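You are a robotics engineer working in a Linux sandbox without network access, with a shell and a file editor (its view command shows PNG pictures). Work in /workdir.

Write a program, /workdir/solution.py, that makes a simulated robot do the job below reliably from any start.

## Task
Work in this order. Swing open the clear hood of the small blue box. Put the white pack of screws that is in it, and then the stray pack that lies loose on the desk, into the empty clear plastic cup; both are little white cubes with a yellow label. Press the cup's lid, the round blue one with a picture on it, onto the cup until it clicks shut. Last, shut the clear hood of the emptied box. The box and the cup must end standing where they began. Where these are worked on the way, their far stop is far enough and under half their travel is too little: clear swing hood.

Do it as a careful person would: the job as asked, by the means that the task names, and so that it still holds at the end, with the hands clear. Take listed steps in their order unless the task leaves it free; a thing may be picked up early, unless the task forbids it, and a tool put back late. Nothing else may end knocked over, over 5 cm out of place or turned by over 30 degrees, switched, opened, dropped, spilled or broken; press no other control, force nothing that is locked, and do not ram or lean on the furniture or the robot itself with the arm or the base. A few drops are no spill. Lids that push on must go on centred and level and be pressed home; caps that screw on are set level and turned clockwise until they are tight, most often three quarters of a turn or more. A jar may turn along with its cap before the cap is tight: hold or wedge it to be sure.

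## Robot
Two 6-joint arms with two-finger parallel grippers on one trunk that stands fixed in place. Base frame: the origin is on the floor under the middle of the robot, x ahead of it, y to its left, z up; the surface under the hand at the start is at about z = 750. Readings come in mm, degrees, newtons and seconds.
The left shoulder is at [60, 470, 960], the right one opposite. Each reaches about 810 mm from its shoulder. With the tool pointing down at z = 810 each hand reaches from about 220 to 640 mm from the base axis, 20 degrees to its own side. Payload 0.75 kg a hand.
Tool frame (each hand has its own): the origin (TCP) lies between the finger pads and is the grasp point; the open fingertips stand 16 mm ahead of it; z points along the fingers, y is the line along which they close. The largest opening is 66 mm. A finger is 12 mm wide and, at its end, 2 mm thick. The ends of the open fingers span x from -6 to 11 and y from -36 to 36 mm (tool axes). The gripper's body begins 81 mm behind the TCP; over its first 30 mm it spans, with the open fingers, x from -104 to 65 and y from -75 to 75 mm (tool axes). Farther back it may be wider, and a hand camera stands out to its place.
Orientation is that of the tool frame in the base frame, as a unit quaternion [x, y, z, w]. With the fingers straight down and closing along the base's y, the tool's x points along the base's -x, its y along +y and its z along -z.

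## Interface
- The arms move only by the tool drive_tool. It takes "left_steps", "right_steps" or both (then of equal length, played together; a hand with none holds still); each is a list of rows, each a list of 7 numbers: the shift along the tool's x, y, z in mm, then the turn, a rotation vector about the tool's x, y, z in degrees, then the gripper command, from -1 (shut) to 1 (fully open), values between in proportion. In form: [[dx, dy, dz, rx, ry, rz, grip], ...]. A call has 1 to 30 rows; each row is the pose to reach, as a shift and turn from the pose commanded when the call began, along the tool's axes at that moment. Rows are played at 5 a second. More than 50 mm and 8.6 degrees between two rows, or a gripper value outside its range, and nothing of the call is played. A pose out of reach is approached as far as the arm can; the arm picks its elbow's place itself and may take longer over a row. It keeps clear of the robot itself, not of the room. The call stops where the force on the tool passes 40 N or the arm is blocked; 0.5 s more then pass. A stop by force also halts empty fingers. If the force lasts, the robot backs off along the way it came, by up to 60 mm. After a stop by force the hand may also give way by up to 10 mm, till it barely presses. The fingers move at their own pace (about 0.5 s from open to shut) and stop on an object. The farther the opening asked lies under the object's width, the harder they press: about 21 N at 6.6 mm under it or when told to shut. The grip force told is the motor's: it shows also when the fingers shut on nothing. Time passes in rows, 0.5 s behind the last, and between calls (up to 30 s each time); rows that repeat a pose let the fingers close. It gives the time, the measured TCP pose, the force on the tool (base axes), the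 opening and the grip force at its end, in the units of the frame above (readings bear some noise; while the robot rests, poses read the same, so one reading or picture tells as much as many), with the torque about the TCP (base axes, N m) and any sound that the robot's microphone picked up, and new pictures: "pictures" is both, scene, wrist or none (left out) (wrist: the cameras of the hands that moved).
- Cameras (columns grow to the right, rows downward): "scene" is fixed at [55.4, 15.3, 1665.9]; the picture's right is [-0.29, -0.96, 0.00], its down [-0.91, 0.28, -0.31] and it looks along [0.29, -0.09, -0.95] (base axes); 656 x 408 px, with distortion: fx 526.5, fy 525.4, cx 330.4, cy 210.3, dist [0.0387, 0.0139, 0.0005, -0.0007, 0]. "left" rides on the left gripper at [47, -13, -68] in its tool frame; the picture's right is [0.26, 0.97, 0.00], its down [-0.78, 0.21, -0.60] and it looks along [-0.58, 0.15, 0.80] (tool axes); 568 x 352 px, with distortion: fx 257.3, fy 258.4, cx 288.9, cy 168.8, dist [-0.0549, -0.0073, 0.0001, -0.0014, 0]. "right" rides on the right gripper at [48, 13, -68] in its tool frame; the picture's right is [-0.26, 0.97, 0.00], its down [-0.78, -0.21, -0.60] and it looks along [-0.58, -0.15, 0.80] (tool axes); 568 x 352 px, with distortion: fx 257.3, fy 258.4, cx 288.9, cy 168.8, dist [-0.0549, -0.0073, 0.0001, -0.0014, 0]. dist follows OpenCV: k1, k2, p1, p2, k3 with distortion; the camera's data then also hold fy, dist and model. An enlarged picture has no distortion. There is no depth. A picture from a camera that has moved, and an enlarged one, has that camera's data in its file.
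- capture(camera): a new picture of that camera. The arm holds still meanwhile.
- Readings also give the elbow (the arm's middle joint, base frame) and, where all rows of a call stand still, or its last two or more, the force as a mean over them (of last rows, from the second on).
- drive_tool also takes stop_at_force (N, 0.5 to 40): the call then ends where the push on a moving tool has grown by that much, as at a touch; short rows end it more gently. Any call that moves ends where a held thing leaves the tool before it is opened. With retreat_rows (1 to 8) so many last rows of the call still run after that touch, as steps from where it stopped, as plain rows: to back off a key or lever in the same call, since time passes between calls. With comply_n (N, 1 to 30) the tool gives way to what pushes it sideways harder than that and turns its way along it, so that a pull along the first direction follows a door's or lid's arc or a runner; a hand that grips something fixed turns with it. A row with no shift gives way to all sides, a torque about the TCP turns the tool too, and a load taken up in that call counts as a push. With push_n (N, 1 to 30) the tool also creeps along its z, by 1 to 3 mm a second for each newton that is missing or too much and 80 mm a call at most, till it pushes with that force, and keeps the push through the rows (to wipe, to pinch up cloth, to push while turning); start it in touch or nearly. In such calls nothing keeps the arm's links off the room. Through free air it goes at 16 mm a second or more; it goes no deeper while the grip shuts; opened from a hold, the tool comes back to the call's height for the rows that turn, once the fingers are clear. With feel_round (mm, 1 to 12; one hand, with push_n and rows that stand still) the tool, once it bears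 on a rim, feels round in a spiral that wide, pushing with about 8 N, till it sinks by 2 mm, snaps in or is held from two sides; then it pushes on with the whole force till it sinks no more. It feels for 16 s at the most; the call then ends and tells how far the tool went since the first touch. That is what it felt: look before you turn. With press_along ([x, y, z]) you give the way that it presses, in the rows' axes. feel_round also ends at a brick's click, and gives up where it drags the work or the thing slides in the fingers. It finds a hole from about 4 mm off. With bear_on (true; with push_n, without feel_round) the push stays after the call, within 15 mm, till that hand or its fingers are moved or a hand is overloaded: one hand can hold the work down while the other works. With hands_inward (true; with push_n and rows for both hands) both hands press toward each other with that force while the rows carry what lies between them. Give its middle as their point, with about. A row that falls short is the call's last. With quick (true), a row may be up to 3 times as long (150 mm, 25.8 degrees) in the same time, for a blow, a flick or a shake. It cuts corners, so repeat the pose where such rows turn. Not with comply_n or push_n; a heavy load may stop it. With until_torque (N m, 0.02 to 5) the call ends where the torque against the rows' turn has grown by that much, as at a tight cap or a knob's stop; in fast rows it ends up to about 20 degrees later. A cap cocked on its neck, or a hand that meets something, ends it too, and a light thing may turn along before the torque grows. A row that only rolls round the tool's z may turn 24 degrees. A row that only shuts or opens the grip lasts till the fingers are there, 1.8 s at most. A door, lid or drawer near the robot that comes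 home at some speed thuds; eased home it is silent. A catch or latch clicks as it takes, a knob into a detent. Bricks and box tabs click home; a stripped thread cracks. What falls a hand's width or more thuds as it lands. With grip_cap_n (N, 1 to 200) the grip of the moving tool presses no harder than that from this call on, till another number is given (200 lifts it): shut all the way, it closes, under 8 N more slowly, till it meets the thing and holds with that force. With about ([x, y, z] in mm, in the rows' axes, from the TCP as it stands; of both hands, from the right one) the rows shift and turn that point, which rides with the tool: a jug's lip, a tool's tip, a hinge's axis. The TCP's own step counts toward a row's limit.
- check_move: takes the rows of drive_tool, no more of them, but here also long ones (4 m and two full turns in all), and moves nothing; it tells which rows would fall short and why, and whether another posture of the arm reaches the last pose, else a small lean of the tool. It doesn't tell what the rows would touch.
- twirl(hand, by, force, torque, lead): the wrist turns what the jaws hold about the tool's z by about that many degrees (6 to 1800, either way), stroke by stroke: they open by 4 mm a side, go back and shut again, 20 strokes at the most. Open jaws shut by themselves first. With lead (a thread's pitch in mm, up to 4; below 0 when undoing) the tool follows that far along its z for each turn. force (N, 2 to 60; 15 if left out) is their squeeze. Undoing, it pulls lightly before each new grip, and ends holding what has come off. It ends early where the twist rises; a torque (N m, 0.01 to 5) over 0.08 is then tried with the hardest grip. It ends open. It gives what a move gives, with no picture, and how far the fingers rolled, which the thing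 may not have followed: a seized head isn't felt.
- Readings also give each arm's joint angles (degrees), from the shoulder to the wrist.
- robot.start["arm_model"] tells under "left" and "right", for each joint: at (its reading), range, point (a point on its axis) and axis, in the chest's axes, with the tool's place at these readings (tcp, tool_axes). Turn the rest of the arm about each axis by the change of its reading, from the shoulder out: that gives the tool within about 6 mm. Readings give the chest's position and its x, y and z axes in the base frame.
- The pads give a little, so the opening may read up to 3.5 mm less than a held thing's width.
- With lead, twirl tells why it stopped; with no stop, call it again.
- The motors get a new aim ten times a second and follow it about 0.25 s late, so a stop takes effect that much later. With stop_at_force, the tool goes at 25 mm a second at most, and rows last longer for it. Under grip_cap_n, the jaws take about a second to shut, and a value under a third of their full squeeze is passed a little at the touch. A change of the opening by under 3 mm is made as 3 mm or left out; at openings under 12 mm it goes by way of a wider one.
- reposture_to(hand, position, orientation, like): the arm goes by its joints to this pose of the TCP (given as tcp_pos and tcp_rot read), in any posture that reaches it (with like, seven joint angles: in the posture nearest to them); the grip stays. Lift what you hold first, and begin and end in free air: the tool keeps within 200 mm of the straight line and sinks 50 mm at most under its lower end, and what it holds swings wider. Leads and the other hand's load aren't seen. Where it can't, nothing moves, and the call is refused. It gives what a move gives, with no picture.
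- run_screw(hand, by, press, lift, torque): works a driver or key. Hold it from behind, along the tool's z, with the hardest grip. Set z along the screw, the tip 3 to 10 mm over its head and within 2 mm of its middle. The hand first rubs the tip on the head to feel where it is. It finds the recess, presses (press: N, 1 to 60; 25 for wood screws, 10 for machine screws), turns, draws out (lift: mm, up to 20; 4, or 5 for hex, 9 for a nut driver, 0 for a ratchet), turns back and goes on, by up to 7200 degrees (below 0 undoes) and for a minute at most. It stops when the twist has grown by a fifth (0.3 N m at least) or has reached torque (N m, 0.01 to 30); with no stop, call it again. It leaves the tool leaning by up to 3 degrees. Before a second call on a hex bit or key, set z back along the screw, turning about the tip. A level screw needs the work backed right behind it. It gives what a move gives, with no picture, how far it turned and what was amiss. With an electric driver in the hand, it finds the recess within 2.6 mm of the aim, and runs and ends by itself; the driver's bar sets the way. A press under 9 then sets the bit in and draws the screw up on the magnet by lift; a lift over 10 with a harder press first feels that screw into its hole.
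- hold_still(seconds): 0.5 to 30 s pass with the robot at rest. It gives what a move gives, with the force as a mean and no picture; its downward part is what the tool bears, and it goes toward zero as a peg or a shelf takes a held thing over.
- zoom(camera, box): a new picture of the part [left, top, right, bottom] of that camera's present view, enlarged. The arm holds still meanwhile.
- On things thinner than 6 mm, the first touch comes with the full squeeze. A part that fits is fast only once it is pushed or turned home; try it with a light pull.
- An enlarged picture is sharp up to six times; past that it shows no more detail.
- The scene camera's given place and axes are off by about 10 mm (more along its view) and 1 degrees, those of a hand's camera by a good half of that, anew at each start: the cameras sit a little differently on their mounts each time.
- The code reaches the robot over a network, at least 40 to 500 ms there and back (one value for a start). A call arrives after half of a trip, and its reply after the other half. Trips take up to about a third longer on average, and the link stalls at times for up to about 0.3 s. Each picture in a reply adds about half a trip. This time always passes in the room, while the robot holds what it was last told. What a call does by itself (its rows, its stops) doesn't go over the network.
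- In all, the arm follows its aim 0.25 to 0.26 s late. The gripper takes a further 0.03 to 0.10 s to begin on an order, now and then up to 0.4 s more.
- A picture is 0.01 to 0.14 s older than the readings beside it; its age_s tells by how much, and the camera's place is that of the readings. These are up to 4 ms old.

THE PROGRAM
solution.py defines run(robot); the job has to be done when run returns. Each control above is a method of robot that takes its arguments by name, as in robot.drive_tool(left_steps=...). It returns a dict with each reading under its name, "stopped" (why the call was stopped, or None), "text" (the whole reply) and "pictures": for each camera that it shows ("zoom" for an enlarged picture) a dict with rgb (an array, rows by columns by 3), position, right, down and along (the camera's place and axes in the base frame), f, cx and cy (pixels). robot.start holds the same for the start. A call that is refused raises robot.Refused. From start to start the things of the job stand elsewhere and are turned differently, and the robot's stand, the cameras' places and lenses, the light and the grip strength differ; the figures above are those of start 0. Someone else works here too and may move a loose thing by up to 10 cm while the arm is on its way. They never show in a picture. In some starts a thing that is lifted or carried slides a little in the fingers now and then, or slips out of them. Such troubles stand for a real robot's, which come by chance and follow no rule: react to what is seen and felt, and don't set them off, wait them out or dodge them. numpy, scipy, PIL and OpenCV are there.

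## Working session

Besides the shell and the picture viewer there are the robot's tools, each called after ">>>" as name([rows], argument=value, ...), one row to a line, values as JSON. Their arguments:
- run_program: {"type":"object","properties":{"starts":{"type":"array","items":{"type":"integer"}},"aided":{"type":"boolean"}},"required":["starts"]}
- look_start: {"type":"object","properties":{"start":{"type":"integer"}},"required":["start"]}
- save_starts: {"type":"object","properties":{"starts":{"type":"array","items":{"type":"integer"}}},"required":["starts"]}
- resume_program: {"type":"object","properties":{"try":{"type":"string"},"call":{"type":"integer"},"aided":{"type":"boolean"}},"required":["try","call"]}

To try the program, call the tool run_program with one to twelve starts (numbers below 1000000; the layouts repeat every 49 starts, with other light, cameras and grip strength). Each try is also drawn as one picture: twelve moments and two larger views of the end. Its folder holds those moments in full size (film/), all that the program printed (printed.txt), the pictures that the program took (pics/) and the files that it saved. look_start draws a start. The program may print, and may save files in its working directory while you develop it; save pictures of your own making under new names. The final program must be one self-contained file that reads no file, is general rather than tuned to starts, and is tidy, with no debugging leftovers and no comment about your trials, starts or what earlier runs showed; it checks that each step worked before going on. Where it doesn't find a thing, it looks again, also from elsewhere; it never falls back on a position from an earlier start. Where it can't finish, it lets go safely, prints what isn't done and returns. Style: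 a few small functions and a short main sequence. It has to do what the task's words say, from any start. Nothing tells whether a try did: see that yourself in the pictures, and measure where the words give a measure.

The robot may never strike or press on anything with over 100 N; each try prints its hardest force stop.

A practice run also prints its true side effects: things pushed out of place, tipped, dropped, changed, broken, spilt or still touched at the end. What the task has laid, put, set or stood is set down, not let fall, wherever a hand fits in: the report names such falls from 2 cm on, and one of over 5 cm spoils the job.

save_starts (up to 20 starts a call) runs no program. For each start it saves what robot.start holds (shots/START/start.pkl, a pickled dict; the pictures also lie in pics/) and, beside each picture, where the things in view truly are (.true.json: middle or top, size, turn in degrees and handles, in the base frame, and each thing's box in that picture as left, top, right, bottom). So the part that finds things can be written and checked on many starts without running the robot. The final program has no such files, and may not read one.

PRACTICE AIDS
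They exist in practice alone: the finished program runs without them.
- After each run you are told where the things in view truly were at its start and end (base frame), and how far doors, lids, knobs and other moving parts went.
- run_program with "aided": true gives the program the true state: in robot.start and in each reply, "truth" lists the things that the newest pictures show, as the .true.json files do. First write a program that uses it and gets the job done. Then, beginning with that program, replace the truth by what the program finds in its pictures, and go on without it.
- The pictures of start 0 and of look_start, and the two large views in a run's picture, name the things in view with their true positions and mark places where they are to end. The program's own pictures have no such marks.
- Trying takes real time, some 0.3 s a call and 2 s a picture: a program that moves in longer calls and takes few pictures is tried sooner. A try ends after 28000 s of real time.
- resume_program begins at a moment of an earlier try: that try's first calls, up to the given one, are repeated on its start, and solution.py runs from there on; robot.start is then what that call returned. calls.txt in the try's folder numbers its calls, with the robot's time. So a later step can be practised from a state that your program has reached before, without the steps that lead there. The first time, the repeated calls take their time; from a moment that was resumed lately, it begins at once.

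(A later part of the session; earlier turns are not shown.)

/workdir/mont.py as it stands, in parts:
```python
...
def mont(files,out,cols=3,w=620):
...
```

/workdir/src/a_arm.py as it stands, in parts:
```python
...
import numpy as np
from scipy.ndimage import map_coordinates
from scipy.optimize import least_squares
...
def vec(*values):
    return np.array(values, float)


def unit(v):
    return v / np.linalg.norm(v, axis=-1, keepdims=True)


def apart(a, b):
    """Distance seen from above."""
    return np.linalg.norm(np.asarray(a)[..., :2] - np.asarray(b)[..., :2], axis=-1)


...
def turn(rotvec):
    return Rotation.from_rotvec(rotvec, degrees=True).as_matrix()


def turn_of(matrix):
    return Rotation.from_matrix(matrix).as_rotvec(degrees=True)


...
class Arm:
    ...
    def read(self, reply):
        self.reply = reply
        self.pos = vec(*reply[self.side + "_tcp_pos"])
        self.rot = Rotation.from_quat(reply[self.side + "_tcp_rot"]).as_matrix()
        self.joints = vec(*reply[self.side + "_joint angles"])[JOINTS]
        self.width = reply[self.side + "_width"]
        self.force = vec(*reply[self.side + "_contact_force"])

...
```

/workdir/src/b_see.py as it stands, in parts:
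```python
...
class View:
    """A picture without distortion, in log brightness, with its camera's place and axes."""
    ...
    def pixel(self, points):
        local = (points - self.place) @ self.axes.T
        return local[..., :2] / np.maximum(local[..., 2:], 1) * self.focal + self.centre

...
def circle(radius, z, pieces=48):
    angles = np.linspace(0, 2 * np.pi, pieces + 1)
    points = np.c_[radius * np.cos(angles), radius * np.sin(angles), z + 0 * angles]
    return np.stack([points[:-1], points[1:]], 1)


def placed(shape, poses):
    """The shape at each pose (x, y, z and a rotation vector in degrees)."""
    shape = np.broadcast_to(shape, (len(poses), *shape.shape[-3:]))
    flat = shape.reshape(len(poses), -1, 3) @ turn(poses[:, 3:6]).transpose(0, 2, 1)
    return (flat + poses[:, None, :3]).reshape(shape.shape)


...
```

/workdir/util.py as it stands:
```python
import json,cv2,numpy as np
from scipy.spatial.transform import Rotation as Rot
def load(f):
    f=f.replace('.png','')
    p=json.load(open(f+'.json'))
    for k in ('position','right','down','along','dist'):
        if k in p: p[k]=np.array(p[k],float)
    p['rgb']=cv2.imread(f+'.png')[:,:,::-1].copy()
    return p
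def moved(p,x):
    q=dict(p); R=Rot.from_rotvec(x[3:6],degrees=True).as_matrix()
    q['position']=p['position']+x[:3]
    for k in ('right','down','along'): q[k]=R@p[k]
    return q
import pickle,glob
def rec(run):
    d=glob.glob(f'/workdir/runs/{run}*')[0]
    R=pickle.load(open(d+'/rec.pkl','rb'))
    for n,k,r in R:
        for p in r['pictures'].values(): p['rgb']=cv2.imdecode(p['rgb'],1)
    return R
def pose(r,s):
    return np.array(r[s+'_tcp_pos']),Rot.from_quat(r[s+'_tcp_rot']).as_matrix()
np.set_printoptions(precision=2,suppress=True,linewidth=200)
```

View /workdir/start0/pics/000_scene.png

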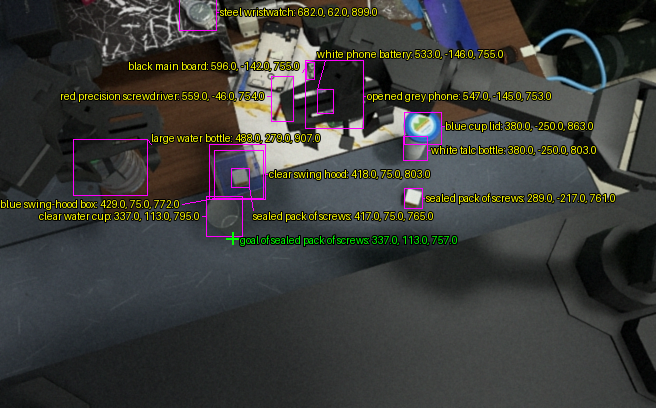

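```bash
cd /workdir; cat x3.py; cat ff2.py; cat mont.py; cat tab.py; python -c "
from util import *
R=rec('011_start0')
for i,(n,k,r) in enumerate(R):
    if r['pictures']: print(i,n,{c:p['rgb'].shape for c,p in r['pictures'].items()},k.get('camera'),k.get('box'))
print(R[0][2]['truth'][:8])
"
```

```text
def run(robot):
    st=robot.start
    L=Arm(robot,'left');R=Arm(robot,'right')
    def park(A):
        p=vec(300,440,1040) if A is L else vec(300,-600,1040)
        A.move(vec(min(A.pos[0],290),A.pos[1],1030),attitude(A.bearing(A.pos)*.5),step=35,pictures='wrist')
        A.move(p,attitude(A.bearing(p)),step=35,pictures='wrist')
    park(L);park(R)
    r=robot.capture(camera='scene'); S=r['pictures']['scene']
    P=vec(*tru(r,'clear swing hood')[0]['pivot']); C=vec(*tru(r,'clear water cup')[0]['centre']); D=vec(*tru(r,'blue cup lid')[0]['centre'])
    K=vec(*min(tru(r,'sealed pack of screws'),key=lambda t:t['centre'][2])['centre'])
    for X in (P,C,D,K): zoom_at(robot,'scene',S,X,75)
    def hover(A,X,dzs,rad,yaw=None,pitch=0):
        for dz in dzs:
            p=X+[0,0,dz]
            o=attitude(A.bearing(X) if yaw is None else yaw,pitch)
            for lean in range(0,40,3):
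                q=turn(lean*unit(np.cross(X-A.shoulder,UP)))@o
                if A.reaches(p,q): break
            if dz==dzs[0]: A.move(vec(min(p[0],330),A.pos[1]*.5+p[1]*.5,1000),step=35,pictures='wrist'); 
            A.move(p,q,pictures='wrist'); zoom_at(robot,A.side,A.reply['pictures'][A.side],X,rad)
        A.move(at_height(A.pos-unit(A.pos-A.shoulder)*50,980))
    hover(L,P+[-15,0,0],(130,85),70,0,15)
    if C[1]>-40: hover(L,C,(150,90),65)
    park(L)
    if C[1]<=-40: hover(R,C,(150,90),65)
    hover(R,D,(90,35),50)
    hover(R,K,(170,110),40)
exec(open('ff.py').read().split("  for sg in")[0].replace("if __name__=='__main__':","if 1:"))
from mont import mont
from scipy.sparse import lil_matrix
def put(v,S,x):
    y=x.copy(); y[:3]+=v.place
    return placed(S-v.place,y[None])[0]
def nm(v,P):
    e=v.pixel(P); a=unit(e[:,1]-e[:,0]); return e.mean(1),a[:,::-1]*[1,-1]
def shp(m):
    o=[]
    for s,c in zip((1,-1),corners(m)):
        for e,n in ((c[0:2],14),(c[2:4],7),(c[3:5],14)):
            t=np.linspace(.08,.92,n+1)[:,None]; q=e[0]+t*(e[1]-e[0]); p=np.stack([q[:-1],q[1:]],1)
            o.append(p[:,::-1] if s>0 else p)
    return np.concatenate(o)
import sys
if os.path.exists('fm.npy'): m=np.load('fm.npy')
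for it in range(3):
    X=[];Q=[]
    for v in V:
        x,q=fit(v,feats(v,shp(m)),np.zeros(6),[5,5,5,.4,.4,.4],(7,1.3)); X.append(x);Q.append(q)
    X=np.array(X);print('match',np.percentile(Q,[0,5,50,100]))
    for reach in (8,3):
        obs=[]
        for v,x in zip(V,X):
            c,n=nm(v,put(v,shp(m),x)); t=np.arange(-reach,reach+.01,.25)
            pr=lambda o:sample(np.exp(v.grey*.5),c[:,None]+(t+o)[None,:,None]*n[:,None])
            g=np.nan_to_num(pr(1)-pr(-1)); k=g.argmax(1); obs.append((c+t[k][:,None]*n,n,np.clip(g.max(1)/.8,0,1)))
        m0=m.copy()
        def res(z):
            S=shp(z[:16]); Y=z[16:].reshape(-1,6)
            r=[((v.pixel(put(v,S,x)).mean(1)-o[0])*o[1]).sum(1)*o[2]/.5 for v,x,o in zip(V,Y,obs)]
            r=np.array(r); r=np.sign(r)*np.sqrt(np.log1p(r**2))
            return np.r_[np.c_[r,Y/[4,4,4,.4,.4,.4]].ravel(),(z[:16]-np.tile([5.,-5,0,1,.37,.37,.37,0.03],2))/np.tile([1,1,.7,.7,.03,.03,.03,.02],2)]
        N=len(shp(m))+6; sp=lil_matrix((N*len(V)+16,16+6*len(V)));sp[:,:16]=1
        for i in range(len(V)): sp[i*N:(i+1)*N,16+6*i:22+6*i]=1
        r=least_squares(res,np.r_[m,X.ravel()],jac_sparsity=sp,x_scale='jac',max_nfev=25,tr_options=dict(atol=1e-10,btol=1e-10,maxiter=600)); m=r.x[:16];X=r.x[16:].reshape(-1,6)
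    print(m.reshape(2,8),r.cost/len(V),'\n',X[0::2].mean(0),X[1::2].mean(0),X.std(0))
np.save('fm.npy',m)
ims=[]
for v,x in list(zip(V,X))[10:16]:
    im=cv2.resize(np.clip((v.light[...,::-1]-2.5)*85,0,255).astype(np.uint8),None,fx=2,fy=2)
    for p in v.pixel(put(v,shp(m),x)).mean(1): cv2.circle(im,(int(p[0]*2+1),int(p[1]*2+1)),1,(0,0,255),-1)
    ims.append(im[:560,100:1036])
mont(ims[:4],'v/a.jpg',2,800)
import sys,cv2,numpy as np,os
def mont(files,out,cols=3,w=620):
    ims=[]
    for f in files:
        im=cv2.imread(f) if isinstance(f,str) else f
        im=cv2.resize(im,(w,int(im.shape[0]*w/im.shape[1])),interpolation=cv2.INTER_AREA if w<im.shape[1] else cv2.INTER_CUBIC)
        if isinstance(f,str): cv2.putText(im,os.path.basename(f),(4,14),0,0.5,(0,255,255),1)
        ims.append(im)
    h=max(i.shape[0] for i in ims)
    ims=[np.pad(i,((0,h-i.shape[0]),(0,0),(0,0))) for i in ims]
    while len(ims)%cols: ims.append(np.zeros_like(ims[0]))
    cv2.imwrite(out,np.vstack([np.hstack(ims[i:i+cols]) for i in range(0,len(ims),cols)]))
if __name__=='__main__':
    mont(sys.argv[4:],sys.argv[1],int(sys.argv[2]),int(sys.argv[3]))
import json,glob,os,pickle
import numpy as np
def truth(s):
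    T={}
    for c in ('scene','left','right'):
        for t in json.load(open(f'shots/{s}/pics/000_{c}.true.json'))['things']:
            n=t['name']
            if n=='sealed pack of screws': n='boxpack' if t['centre'][2]>763 else 'stray'
            T[n]=t
    return T
if __name__=='__main__':
  for s in sorted(int(x) for x in os.listdir('shots')):
    T=truth(s)
    st=pickle.load(open(f'shots/{s}/start.pkl','rb'))
    g=lambda n:[int(v) for v in T[n]['centre'][:2]] if n in T else None
    b=np.array(g('blue swing-hood box') or [0,0])
    print(s,'box',g('blue swing-hood box'),T.get('blue swing-hood box',{}).get('yaw'),'cup',g('clear water cup'),'rel',np.array(g('clear water cup') or [0,0])-b,'stray',g('stray'),'lid',g('blue cup lid'),'cam',st['pictures']['scene']['position'].round(),st['pictures']['scene']['f'],st['pictures']['scene']['rgb'].shape[:2],st['pictures']['left']['f'],st['pictures']['left']['rgb'].shape[:2])
0 start {'scene': (408, 656, 3), 'right': (352, 568, 3), 'left': (352, 568, 3)} None None
1 drive_tool {'left': (352, 568, 3)} None None
2 drive_tool {'left': (352, 568, 3)} None None
3 drive_tool {'right': (352, 568, 3)} None None
4 drive_tool {'right': (352, 568, 3)} None None
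5 capture {'scene': (408, 656, 3)} scene None
6 zoom {'zoom': (412, 656, 3)} scene [196, 142, 280, 227]
7 zoom {'zoom': (412, 656, 3)} scene [184, 190, 272, 277]
8 zoom {'zoom': (412, 656, 3)} scene [380, 93, 470, 183]
9 zoom {'zoom': (412, 656, 3)} scene [374, 170, 457, 253]
10 drive_tool {'left': (352, 568, 3)} None None
11 drive_tool {'left': (352, 568, 3)} None None
12 zoom {'zoom': (351, 568, 3)} left [185, 0, 405, 118]
13 drive_tool {'left': (352, 568, 3)} None None
14 zoom {'zoom': (351, 568, 3)} left [169, 0, 433, 176]
16 drive_tool {'left': (352, 568, 3)} None None
17 drive_tool {'left': (352, 568, 3)} None None
18 zoom {'zoom': (351, 568, 3)} left [213, 0, 375, 132]
19 drive_tool {'left': (352, 568, 3)} None None
20 zoom {'zoom': (351, 568, 3)} left [184, 0, 397, 187]
22 drive_tool {'left': (352, 568, 3)} None None
23 drive_tool {'left': (352, 568, 3)} None None
24 drive_tool {'right': (352, 568, 3)} None None
25 drive_tool {'right': (352, 568, 3)} None None
26 zoom {'zoom': (351, 568, 3)} right [199, 0, 361, 157]
27 drive_tool {'right': (352, 568, 3)} None None
28 zoom {'zoom': (351, 568, 3)} right [162, 7, 390, 235]
30 drive_tool {'right': (352, 568, 3)} None None
31 drive_tool {'right': (352, 568, 3)} None None
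32 zoom {'zoom': (351, 568, 3)} right [242, 1, 334, 94]
33 drive_tool {'right': (352, 568, 3)} None None
34 zoom {'zoom': (351, 568, 3)} right [227, 10, 345, 128]
[{'name': 'clear swing hood', 'centre': [418.0, 75.0, 803.0], 'handles': [[387.0, 75.0, 768.0]], 'moves': 'turns', 'axis': [0.0, 1.0, 0.0], 'pivot': [422.0, 75.0, 788.0], 'now': -0.0, 'shut_open': [0.0, 72.0]}, {'name': 'sealed pack of screws', 'centre': [417.0, 75.0, 765.0], 'size': [26.0, 26.0, 22.0], 'yaw': -90.0, 'tilt': 0, 'foot_top_z': [754.0, 776.0]}, {'name': 'clear water cup', 'centre': [337.0, 113.0, 795.0], 'size': [55.0, 54.0, 90.0], 'yaw': -92.0, 'tilt': 0, 'foot_top_z': [750.0, 840.0]}, {'name': 'sealed pack of screws', 'centre': [289.0, -217.0, 761.0], 'size': [26.0, 26.0, 22.0], 'yaw': -124.0, 'tilt': 0, 'foot_top_z': [750.0, 772.0]}, {'name': 'blue bottle cap', 'centre': [488.0, 279.0, 1061.0], 'size': [34.0, 34.0, 14.0], 'yaw': -50.0, 'tilt': 0, 'foot_top_z': [1054.0, 1068.0]}, {'name': 'large water bottle', 'centre': [488.0, 279.0, 907.0], 'size': [86.0, 83.0, 315.0], 'yaw': -50.0, 'tilt': 0, 'foot_top_z': [750.0, 1065.0]}, {'name': 'blue cup lid', 'centre': [380.0, -250.0, 863.0], 'size': [63.0, 62.0, 7.0], 'yaw': -90.0, 'tilt': 0, 'foot_top_z': [859.0, 866.0]}, {'name': 'white talc bottle', 'centre': [380.0, -250.0, 803.0], 'size': [36.0, 36.0, 106.0], 'yaw': -90.0, 'tilt': 0, 'foot_top_z': [750.0, 856.0]}]
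```

```bash
cd /workdir; python -c "
from util import *
from mont import mont
ims=[]
for s in (0,7,21):
  R=rec('011_start%d'%s)
  z=[r['pictures']['zoom']['rgb'][...,::-1] for n,k,r in R if n=='zoom']
  ims+= [cv2.resize(i,(400,260)) for i in z[:12]]
mont(ims,'v/a.jpg',4,400)
"
```

```text
(no output)
```

View /workdir/v/a.jpg

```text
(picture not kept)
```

```bash
cd /workdir; cat > dv.py <<'E'
import sys,os,copy,time
from util import *
from mont import mont
def log(*a): pass
for f in ('a_arm','b_see','c_things'):
    if os.path.exists(f'/workdir/src/{f}.py'): exec(open(f'/workdir/src/{f}.py').read())
def tr(r,name): return [t for t in r['truth'] if t['name']==name]
def draw(pic,v,feats,scale=1.5,gain=1.4):
    im=np.clip((np.exp(v.light[...,::-1])-12)*gain,0,255).astype(np.uint8)
    im=cv2.resize(im,None,fx=scale,fy=scale,interpolation=cv2.INTER_CUBIC)
    for f in feats:
        P=f[1] if isinstance(f,tuple) else f
        for p in v.pixel(P.reshape(-1,2,3)).mean(1):
            if np.isfinite(p).all() and abs(p).max()<5000: cv2.circle(im,(int(round((p[0]+.5)*scale-.5)),int(round((p[1]+.5)*scale-.5))),1,(0,0,255),-1)
    return im
E
cat > t1.py <<'E'
from dv import *
ims=[]
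for s in (0,7,21,24,30,37):
    R=rec('011_start%d'%s)
    Z=[(k,r) for n,k,r in R if n=='zoom']
    C=vec(*tr(Z[0][1],'clear water cup')[0]['centre']) if tr(Z[0][1],'clear water cup') else vec(*tr(R[5][2],'clear water cup')[0]['centre'])
    C[2]=750
    for k,r in [Z[1]]+Z[6:8]:
        v=View(r['pictures']['zoom'])
        def F(x):
            return [(v.grey,placed(circle(1,0)[None]*x[:,6,None,None,None]+[0,0,89.5],x),'line',.02,1),(v.grey,placed(circle(1,0)[None]*x[:,7,None,None,None]+[0,0,2],x),'line',.02,.6)]
        sc=k['camera']=='scene'
        x,m=fit(v,F,[*C,0,0,0,27,18],[8,8,.1,.7 if sc else 2,.7 if sc else 2,.01,1,1.5],(8,2))
        print(s,k['camera'],x-[*C,0,0,0,0,0],round(m,2))
        if s in(0,21): ims.append(draw(0,v,F(x[None])))
mont(ims,'v/a.jpg',3,640)
E
python t1.py
```

```text
0 scene [-12.15   1.26  -0.03   0.    -0.25   0.01  24.48  17.14] -0.0
0 left [-8.14 -4.35  0.22 -1.41  0.37  0.   26.43 17.54] 0.92
0 left [-7.22 -1.69 -0.01 -1.35 -0.02  0.01 26.24 17.61] 1.07
7 scene [-22.75 -11.1    0.17  -0.4    0.38  -0.    26.91  16.7 ] 0.86
7 right [16.31 -6.67  0.18 -1.32 -2.49  0.   28.12 18.11] 1.08
7 right [12.53 -7.11  0.01 -2.32 -3.82 -0.   25.04 20.56] 0.12
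21 scene [ 4.52 11.97 -0.05  1.11  1.34 -0.01 26.03 17.44] 0.56
21 right [ -0.63 -14.63  -0.19  -1.78   1.8    0.01  27.37  17.65] 0.12
21 right [ -0.65 -12.26   0.05  -1.74   2.19   0.02  26.93  17.44] 0.27
24 scene [12.66  7.39 -0.19 -0.26 -2.41  0.   25.72 15.88] -0.07
24 right [-19.5  -11.75   0.02  -1.82   1.    -0.    28.56  17.3 ] 0.05
24 right [-22.59   0.54   0.12  -0.52  -1.37  -0.01  27.72  19.54] 0.07
30 scene [-12.53  -2.26   0.     0.32   0.64   0.02  26.94  17.98] 0.37
30 right [ 0.75 11.09 -0.02  2.94 -1.87 -0.01 23.63 18.31] -0.06
30 right [ 0.92  9.28 -0.02  3.55  0.29  0.   25.7  18.13] 0.08
37 scene [-5.59  0.26 -0.14 -0.8  -0.74  0.01 26.81 15.18] 0.15
37 right [ 1.34 16.97 -0.07  0.76  0.33 -0.   27.15 17.07] 0.51
37 right [ 2.34 16.68  0.11  2.12  0.02 -0.   26.38 17.88] 0.81
```

View /workdir/v/a.jpg

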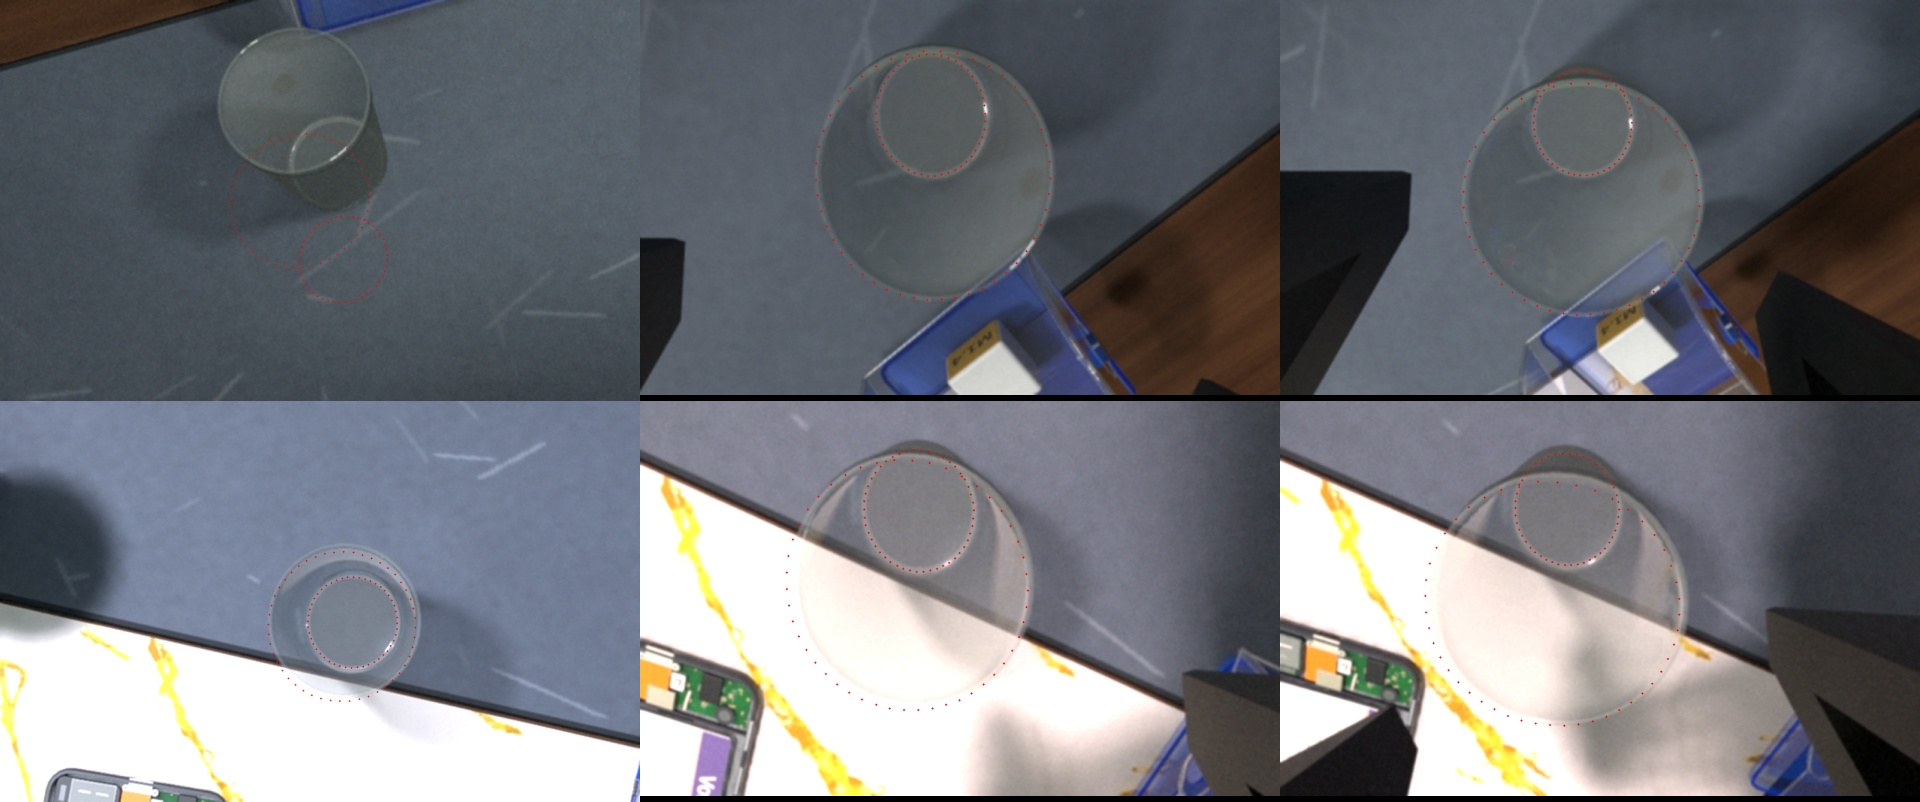

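```bash
cd /workdir; python -c "
from dv import *
ims=[]
for s in (0,3,7,13,21,24,30,37):
  R=rec('011_start%d'%s)
  ims.append([r['pictures']['scene']['rgb'][...,::-1] for n,k,r in R if n=='capture'][0])
for s in (24,37):
  R=rec('011_start%d'%s)
  z=[r['pictures']['zoom']['rgb'][...,::-1] for n,k,r in R if n=='zoom']
  ims+=[z[1],z[6]]
mont([cv2.resize(i,(620,390)) for i in ims],'v/a.jpg',3,620)
"
```

```text
(no output)
```

View /workdir/v/a.jpg

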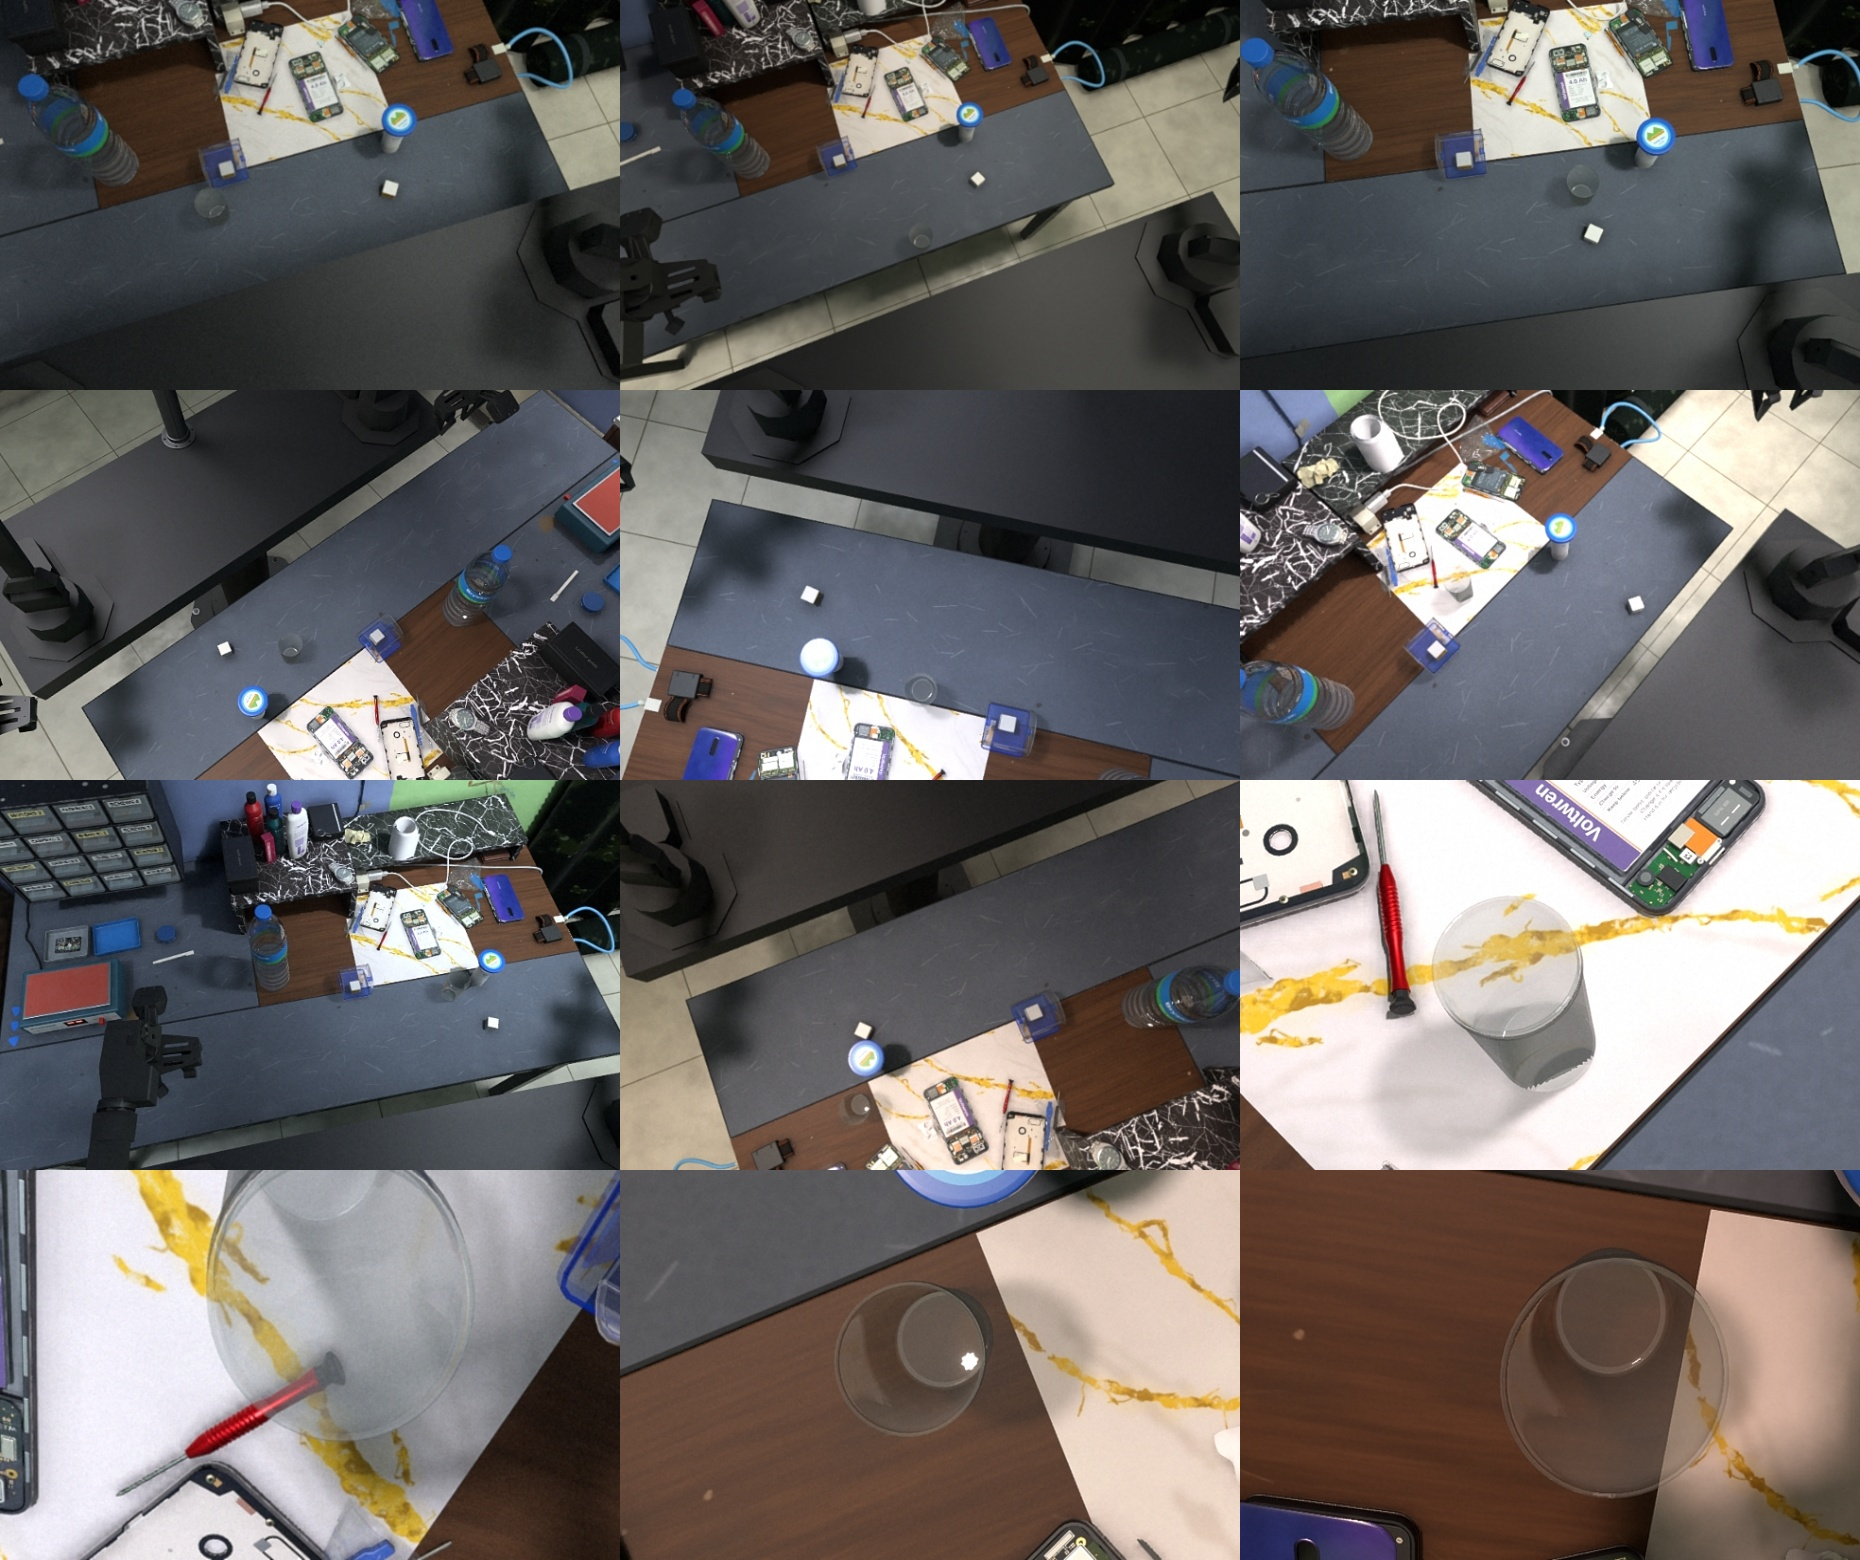

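```bash
cd /workdir; cp src/b_see.py src/old_b_see.py; cat > src/b_see.py <<'E'


# ---------------------------------------------------------------- pictures

# Short straight pieces (n, 2, 3) of a thing's outline that show in a channel of the picture. They are
# "signed" if the channel is higher on their inner side; a change by "faint" counts as half an edge.
Edges = namedtuple("Edges", "pieces channel signed faint weight")
Sight = namedtuple("Sight", "pos rot match extra")


class View:
    """A picture without distortion, in log brightness, with its camera's place and axes."""

    def __init__(self, picture):
        self.place = vec(*picture["position"])
        self.axes = np.array([picture[name] for name in ("right", "down", "along")], float)
        self.focal = vec(picture["f"], picture.get("fy", picture["f"]))
        self.centre = vec(picture["cx"], picture["cy"])
        rgb = np.ascontiguousarray(picture["rgb"])
        if picture.get("dist") is not None:
            lens = np.r_[np.c_[np.diag(self.focal), self.centre], [[0, 0, 1]]]
            rgb = cv2.undistort(rgb, lens, vec(*picture["dist"]))
        self.size = vec(*rgb.shape[1::-1])
        self.light = light = np.log(cv2.GaussianBlur(rgb.astype(np.float32), (0, 0), 0.8) + 20)
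        self.channels = {"grey": light.mean(2), "blue": light[..., 2] - light[..., :2].mean(2),
                         "red": light[..., 0]}

    def pixel(self, points):
        local = (points - self.place) @ self.axes.T
        return local[..., :2] / np.maximum(local[..., 2:], 1) * self.focal + self.centre

    def point(self, pixel, z):
        """Where a pixel's ray meets the height z."""
        ray = np.r_[(pixel - self.centre) / self.focal, 1] @ self.axes
        return self.place + ray * (z - self.place[2]) / ray[2]

    def scale(self, point):
        """Pixels per mm at a point."""
        return self.focal[0] / max((point - self.place) @ self.axes[2], 1)

    def window(self, point, radius):
        """The part of the picture around a point, for zoom; None if the point is out of view."""
        middle, half = self.pixel(point), radius * self.scale(point)
        if (middle < 0).any() or (middle > self.size).any():
            return None
        return [int(v) for v in np.r_[np.maximum(middle - half, 0), np.minimum(middle + half, self.size)]]

    def sample(self, channel, pixels):
        return cv2.remap(self.channels[channel], pixels.astype(np.float32), None, cv2.INTER_LINEAR,
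                         borderValue=np.nan)


def outline(corners, step=3.0):
    """A line through the corners in short pieces; counterclockwise, its inner side is the enclosed one."""
    corners = np.array(corners, float)
    run = np.r_[0, np.cumsum(np.linalg.norm(np.diff(corners, axis=0), axis=1))]
    marks = np.linspace(0, run[-1], max(int(run[-1] / step), 1) + 1)
    points = np.stack([np.interp(marks, run, c) for c in corners.T], -1)
    return np.stack([points[:-1], points[1:]], 1)


def circle(radius, z):
    angles = np.linspace(0, 2 * np.pi, 61)
    points = np.c_[radius * np.cos(angles), radius * np.sin(angles), z + 0 * angles]
    return np.stack([points[:-1], points[1:]], 1)


def rectangle(x, y, z, corner):
    """The straight sides of a rounded rectangle with these half sizes."""
    half = np.r_[outline([[corner - x, -y, z], [x - corner, -y, z]], 2),
                 outline([[x, corner - y, z], [x, y - corner, z]], 2)]
    return np.r_[half, half * [-1, -1, 1]]


def alignment(slope, edges):
    """Slopes (complex) as marks up to 1 long; those of unsigned edges point to twice their angle."""
    power = 1 if edges.signed else 2
    return np.nan_to_num(slope ** power / (np.abs(slope) ** power + edges.faint ** power))


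def scan(view, shape, around, radius, yaws, count):
    """The best few poses of a shape that lies level near a point, found in a straightened top view."""
    cell = max(0.5, 1 / view.scale(around))
    marks = np.arange(-radius - 45, radius + 45, cell)
    plane = np.stack([*np.meshgrid(marks, marks), np.zeros((len(marks),) * 2)], -1) + around
    pixels, maps = view.pixel(plane), np.zeros((len(yaws), *plane.shape[:2]), np.float32)
    for edges in shape:
        down, right = np.gradient(view.sample(edges.channel, pixels))
        field = alignment(2 * (right + 1j * down), edges)
        for total, yaw in zip(maps, yaws):
            ends = edges.pieces @ turn([0, 0, yaw]).T
            normal = unit(ends[:, 1] - ends[:, 0]) @ [1j, -1, 0]
            kernel = np.zeros((2 * int(50 / cell) + 1,) * 2, complex)
            spots = np.rint(ends.mean(1)[:, 1::-1] / cell).astype(int) + len(kernel) // 2
            np.add.at(kernel, tuple(spots.T), normal ** (2 - edges.signed) * edges.weight / len(ends))
            total += sum(cv2.filter2D(part(field), -1, part(kernel), borderType=0) for part in (np.real, np.imag))
    maps = gaussian_filter(maps, (0, 0.8 / cell, 0.8 / cell))
    maps[:, apart(plane, around) > radius] = -1
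    poses = []
    for _ in range(count):
        yaw, row, column = np.unravel_index(maps.argmax(), maps.shape)
        poses.append((plane[row, column], turn([0, 0, yaws[yaw]])))
        maps[:, apart(plane, plane[row, column]) < 6] = -1
    return poses


def snap(view, model, pos, rot, spread, reach, extra=()):
    """Pull a model's outline onto the edges within reach (pixels) of it.

    model(eye, *extra) lists its Edges as seen from a place in its own axes. spread says how sure
    the given values are: x, y, z, the three turns and the extra ones.
    """
    spread, eye = vec(*spread), (view.place - pos) @ rot

    def state(x):
        x = x * spread
        return pos + x[:3], turn(x[3:6]) @ rot, extra + x[6:]

    def drawn(x):
        p, r, more = state(x)
        return view.pixel(np.concatenate([edges.pieces for edges in model(eye, *more)]) @ r.T + p)

    shape, x = model(eye, *extra), np.zeros(len(spread))
    cuts = np.cumsum([len(edges.pieces) for edges in shape])[:-1]
    for width in np.geomspace(reach, 1.2, 9):
        ends = drawn(x)
        middle, along = ends.mean(1), unit(ends[:, 1] - ends[:, 0] + 1e-9)
        normal, steps = along[:, ::-1] * [1, -1], np.linspace(-2, 2, 25) * width
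        probes = middle[:, None] + steps[:, None] * normal[:, None]
        pull, trust, match = [], [], 0
        for edges, at, n, a in zip(shape, *(np.split(v, cuts) for v in (probes, normal, along))):
            across, lengthwise = (view.sample(edges.channel, at + d[:, None])
                                  - view.sample(edges.channel, at - d[:, None]) for d in (n, a))
            mark = np.maximum(alignment(across + 1j * lengthwise, edges).real, 0)
            near = np.exp(-0.5 * (steps / width) ** 2)
            share = np.nan_to_num(mark * across ** 2) * near
            pull.append(share @ steps / (share.sum(1) + 1e-9))
            trust.append((mark * near).max(1) * edges.weight * 100 / len(at))
            match += edges.weight * np.mean(alignment(across + 1j * lengthwise, edges).real @ near) / near.sum()
        pull, trust = np.concatenate(pull), np.concatenate(trust)
        slopes = np.array([((drawn(x + d) - ends).mean(1) * normal).sum(1) for d in 0.01 * np.eye(len(x))]) * 100
        step = 0 * x
        for _ in range(4):
            weighted = slopes * trust / (width ** 2 + 4 * (pull - step @ slopes) ** 2)
            step = np.linalg.solve(weighted @ slopes.T + np.eye(len(x)), weighted @ pull - x)
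        x = x + step
    p, r, more = state(x)
    return Sight(p, r, match, more)
E
sed -i '1i from collections import namedtuple\n' src/a_arm.py; sed -i 's/from scipy.ndimage import map_coordinates/from scipy.ndimage import gaussian_filter/; /least_squares/d' src/a_arm.py
cat > t1.py <<'E'
from dv import *
def cup(eye,r1=26.5,r2=17.5): return [Edges(circle(r1,0),'grey',False,.015,.65),Edges(circle(r2,-88),'grey',False,.015,.35)]
def show(v,model,s): 
    return draw(0,v,[e.pieces@s.rot.T+s.pos for e in model((v.place-s.pos)@s.rot,*s.extra)])
ims=[]
for s in (0,7,21,24,30,37):
    R=rec('011_start%d'%s)
    Z=[(k,r) for n,k,r in R if n=='zoom']
    C=vec(*tr(R[5][2],'clear water cup')[0]['centre'])
    C[2]=839.5
    for k,r in [Z[1]]+Z[6:8]:
        v=View(r['pictures']['zoom']); t=time.time()
        c=scan(v,cup(0)[:1],C,60,[0],3); t1=time.time()-t
        S=[snap(v,cup,p,o,[5,5,.1,3,3,.01,1,1],6,(26.5,17.5)) for p,o in c]
        x=max(S,key=lambda s:s.match)
        print(s,k['camera'],x.pos-C,turn_of(x.rot),x.extra,np.array([s.match for s in S]),round(t1,2),round(time.time()-t,2))
        if s in(21,24,30): ims.append(show(v,cup,x))
mont(ims,'v/a.jpg',3,640)
E
python t1.py
```

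```text
0 scene [24.46 -5.29  0.  ] [-0.58 -1.58  0.  ] [27.32 19.05] [0.72 0.12 0.12] 0.05 0.1
0 left [-7.58 -0.96  0.  ] [-2.04  0.05  0.  ] [26.4  18.54] [0.83 0.17 0.13] 0.06 0.1
0 left [-7.45  1.5   0.  ] [-2.07 -0.28  0.  ] [26.25 18.51] [0.81 0.2  0.82] 0.05 0.1
7 scene [-22.88  -9.54   0.  ] [-0.41  1.1   0.  ] [27.15 19.57] [0.83 0.13 0.15] 0.05 0.09
7 right [12.01 -3.81  0.  ] [-1.39 -3.45  0.  ] [28.07 18.65] [0.84 0.31 0.16] 0.04 0.09
7 right [ 9.79 -1.66  0.01] [-2.06 -1.9  -0.  ] [28.87 20.15] [0.79 0.58 0.15] 0.05 0.09
21 scene [ 5.13 11.25  0.  ] [0.55 0.41 0.  ] [26.28 18.45] [0.76 0.36 0.57] 0.05 0.09
21 right [  0.74 -11.09   0.  ] [-2.09  0.38  0.  ] [27.42 18.3 ] [0.81 0.18 0.09] 0.04 0.09
21 right [ 1.22 -8.71  0.  ] [-1.93 -0.36 -0.  ] [27.19 17.44] [0.7  0.17 0.25] 0.05 0.09
24 scene [-3.17 14.86  0.  ] [0.92 0.04 0.  ] [27.79 19.42] [0.63 0.25 0.22] 0.04 0.09
24 right [7.94 6.25 0.  ] [ 0.51 -3.37 -0.  ] [26.76 17.93] [0.42 0.19 0.13] 0.04 0.09
24 right [3.74 4.19 0.  ] [ 0.81 -1.77 -0.  ] [26.56 17.02] [0.35 0.17 0.15] 0.04 0.09
30 scene [-11.6   -2.71   0.  ] [1.32 2.29 0.  ] [28.   18.04] [0.71 0.39 0.61] 0.05 0.09
30 right [ 3.1   9.24 -0.  ] [1.85 0.52 0.  ] [25.52 18.39] [0.82 0.48 0.2 ] 0.05 0.09
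30 right [0.24 8.47 0.  ] [ 0.49 -1.57 -0.  ] [26.79 18.09] [0.46 0.2  0.17] 0.05 0.09
37 scene [-6.17  3.08  0.  ] [-1.51  0.62  0.  ] [26.76 17.68] [0.8  0.32 0.48] 0.05 0.09
37 right [ 1.68 15.11  0.  ] [ 3.46 -0.85  0.  ] [27.2  18.82] [0.8  0.51 0.16] 0.05 0.09
37 right [ 1.48 12.37  0.01] [ 2.89 -0.52  0.  ] [27.69 19.18] [0.74 0.19 0.17] 0.05 0.09<string>:78: RuntimeWarning: invalid value encountered in divide
```

View /workdir/v/a.jpg

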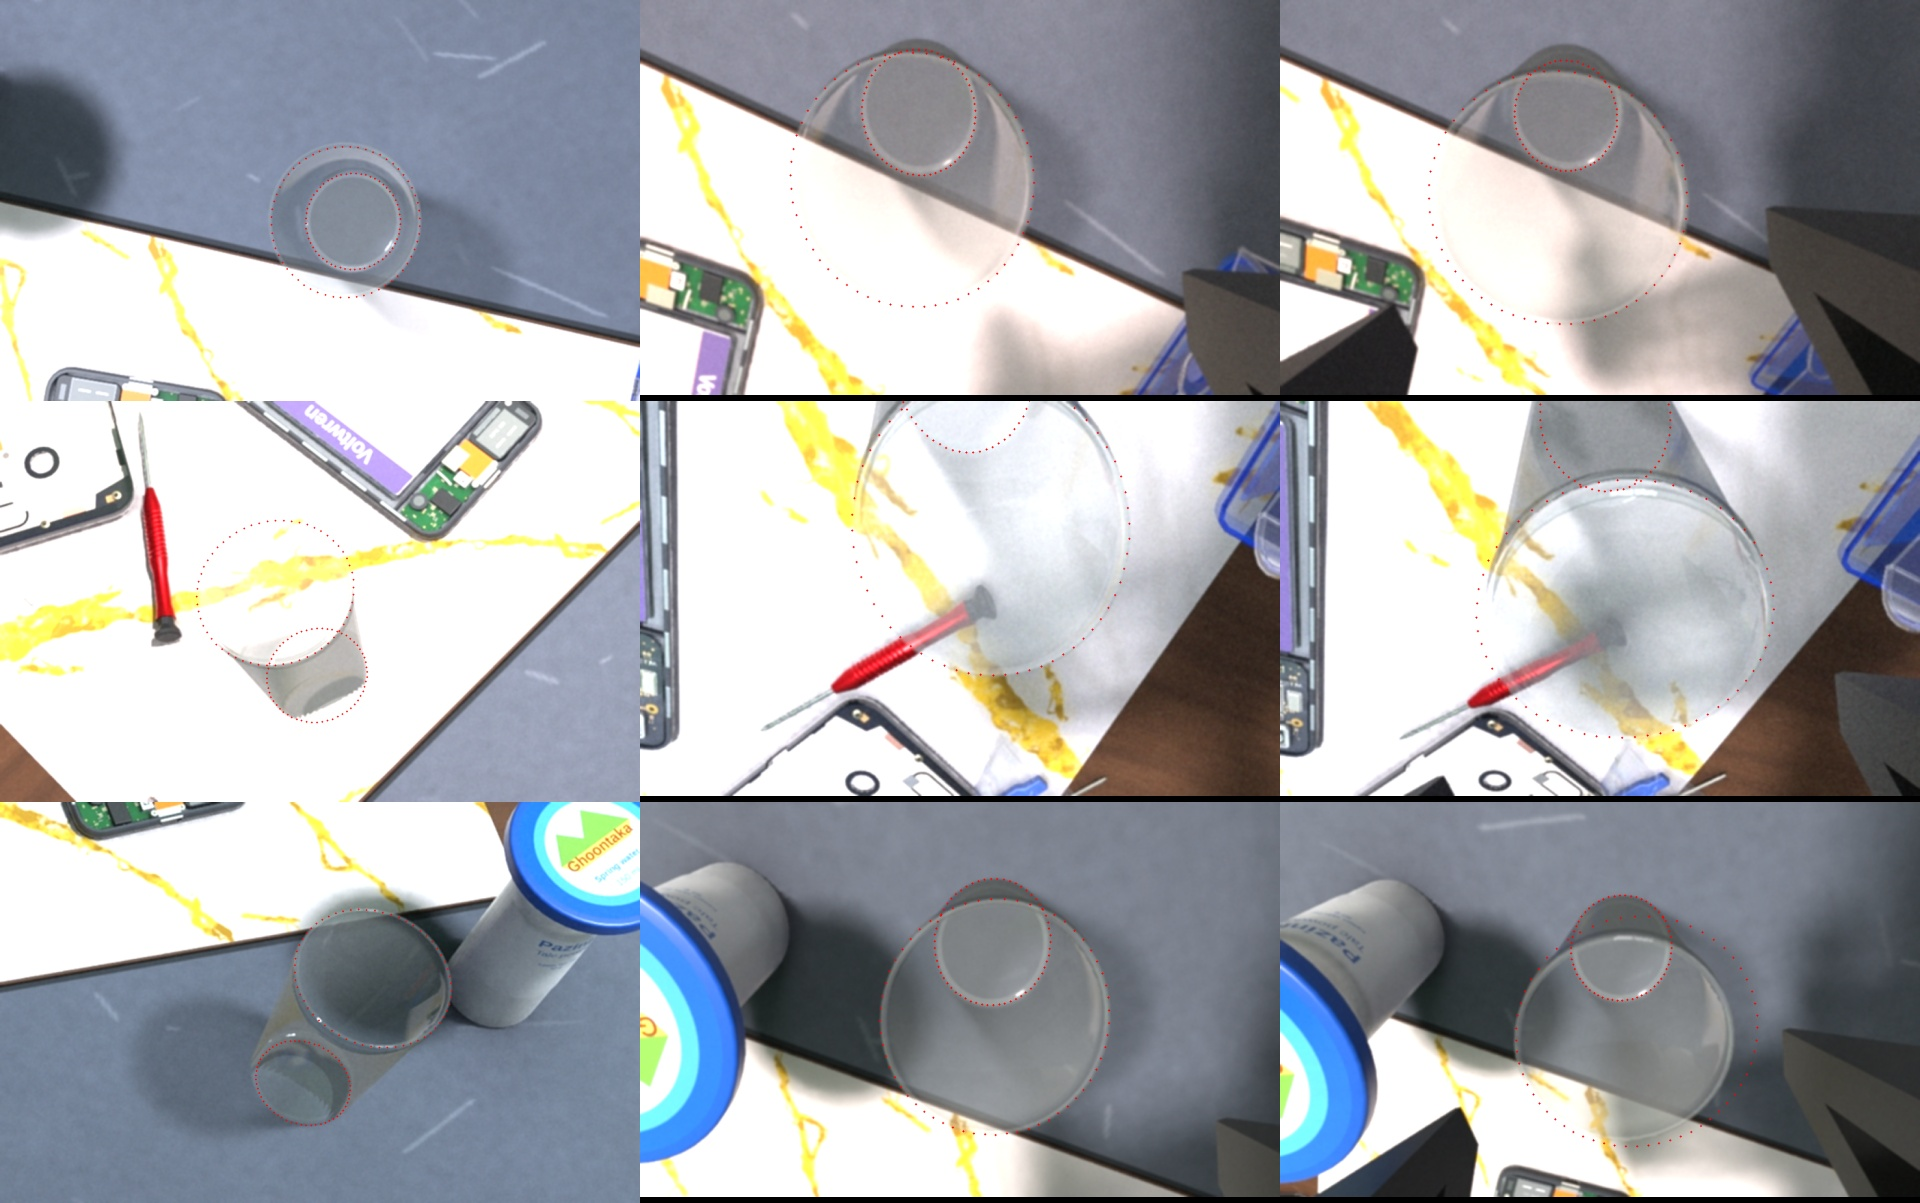

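```bash
cd /workdir; cat ff.py | head -30; python -c "
import numpy as np; np.set_printoptions(precision=2,suppress=True); print(np.load('fm.npy').reshape(2,8))"
```

```text
exec(open('src/a_arm.py').read()+open('src/b_see.py').read())
from util import *
import os,time
def corners(m,w=66):
    out=[]
    for s,(xa,xb,yi,yo,a,b,a2,g) in zip((1,-1),m.reshape(2,8)):
        c=np.array([(xa+a*35,s*(w/2+yo+b*35),-19),(xa,s*(w/2+yo),16),(xa,s*(w/2+yi),16),(xb,s*(w/2+yi),16),(xb-a2*35,s*(w/2+yi+g*35),-19)])
        out.append(c)
    return out
def shape(m,w=66,sg=1):
    o=[]
    for s,c in zip((1,-1),corners(m,w)):
        for e,st in ((c[0:2],2.5),(c[2:4],1.2),(c[3:5],2.5)):
            p=outline(e,st)
            o.append(p[:,::-1] if s*sg<0 else p)
    return np.concatenate(o)
m=np.tile([5.,-5,0,1,.37,.37,.37,0.03],2)
if __name__=='__main__':
  V=[]
  for s in sorted(int(x) for x in os.listdir('shots')):
    st=pickle.load(open(f'shots/{s}/start.pkl','rb'))
    for c in ('left','right'):
        v=View(st['pictures'][c]);t,R=pose(st,c); v.place=R.T@(v.place-t); v.axes=v.axes@R; v.id=(s,c); V.append(v)
  def feats(v,S):
    def f(x):
        y=x.copy(); y[:,:3]+=v.place
        return [(v.grey,placed(S-v.place,y),'step',.3,1)]
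    return f
  for sg in (1,-1):
    t=time.time();print(sg,[fit(v,feats(v,shape(m,sg=sg)),np.zeros(6),[5,5,5,.4,.4,.4],(7,1.3)) for v in V[4:8]],time.time()-t)
[[ 7.66 -2.27  0.16  1.62  0.21  0.42  0.35  0.09]
 [ 7.57 -2.19 -0.25  1.48  0.21  0.41  0.35  0.09]]
```

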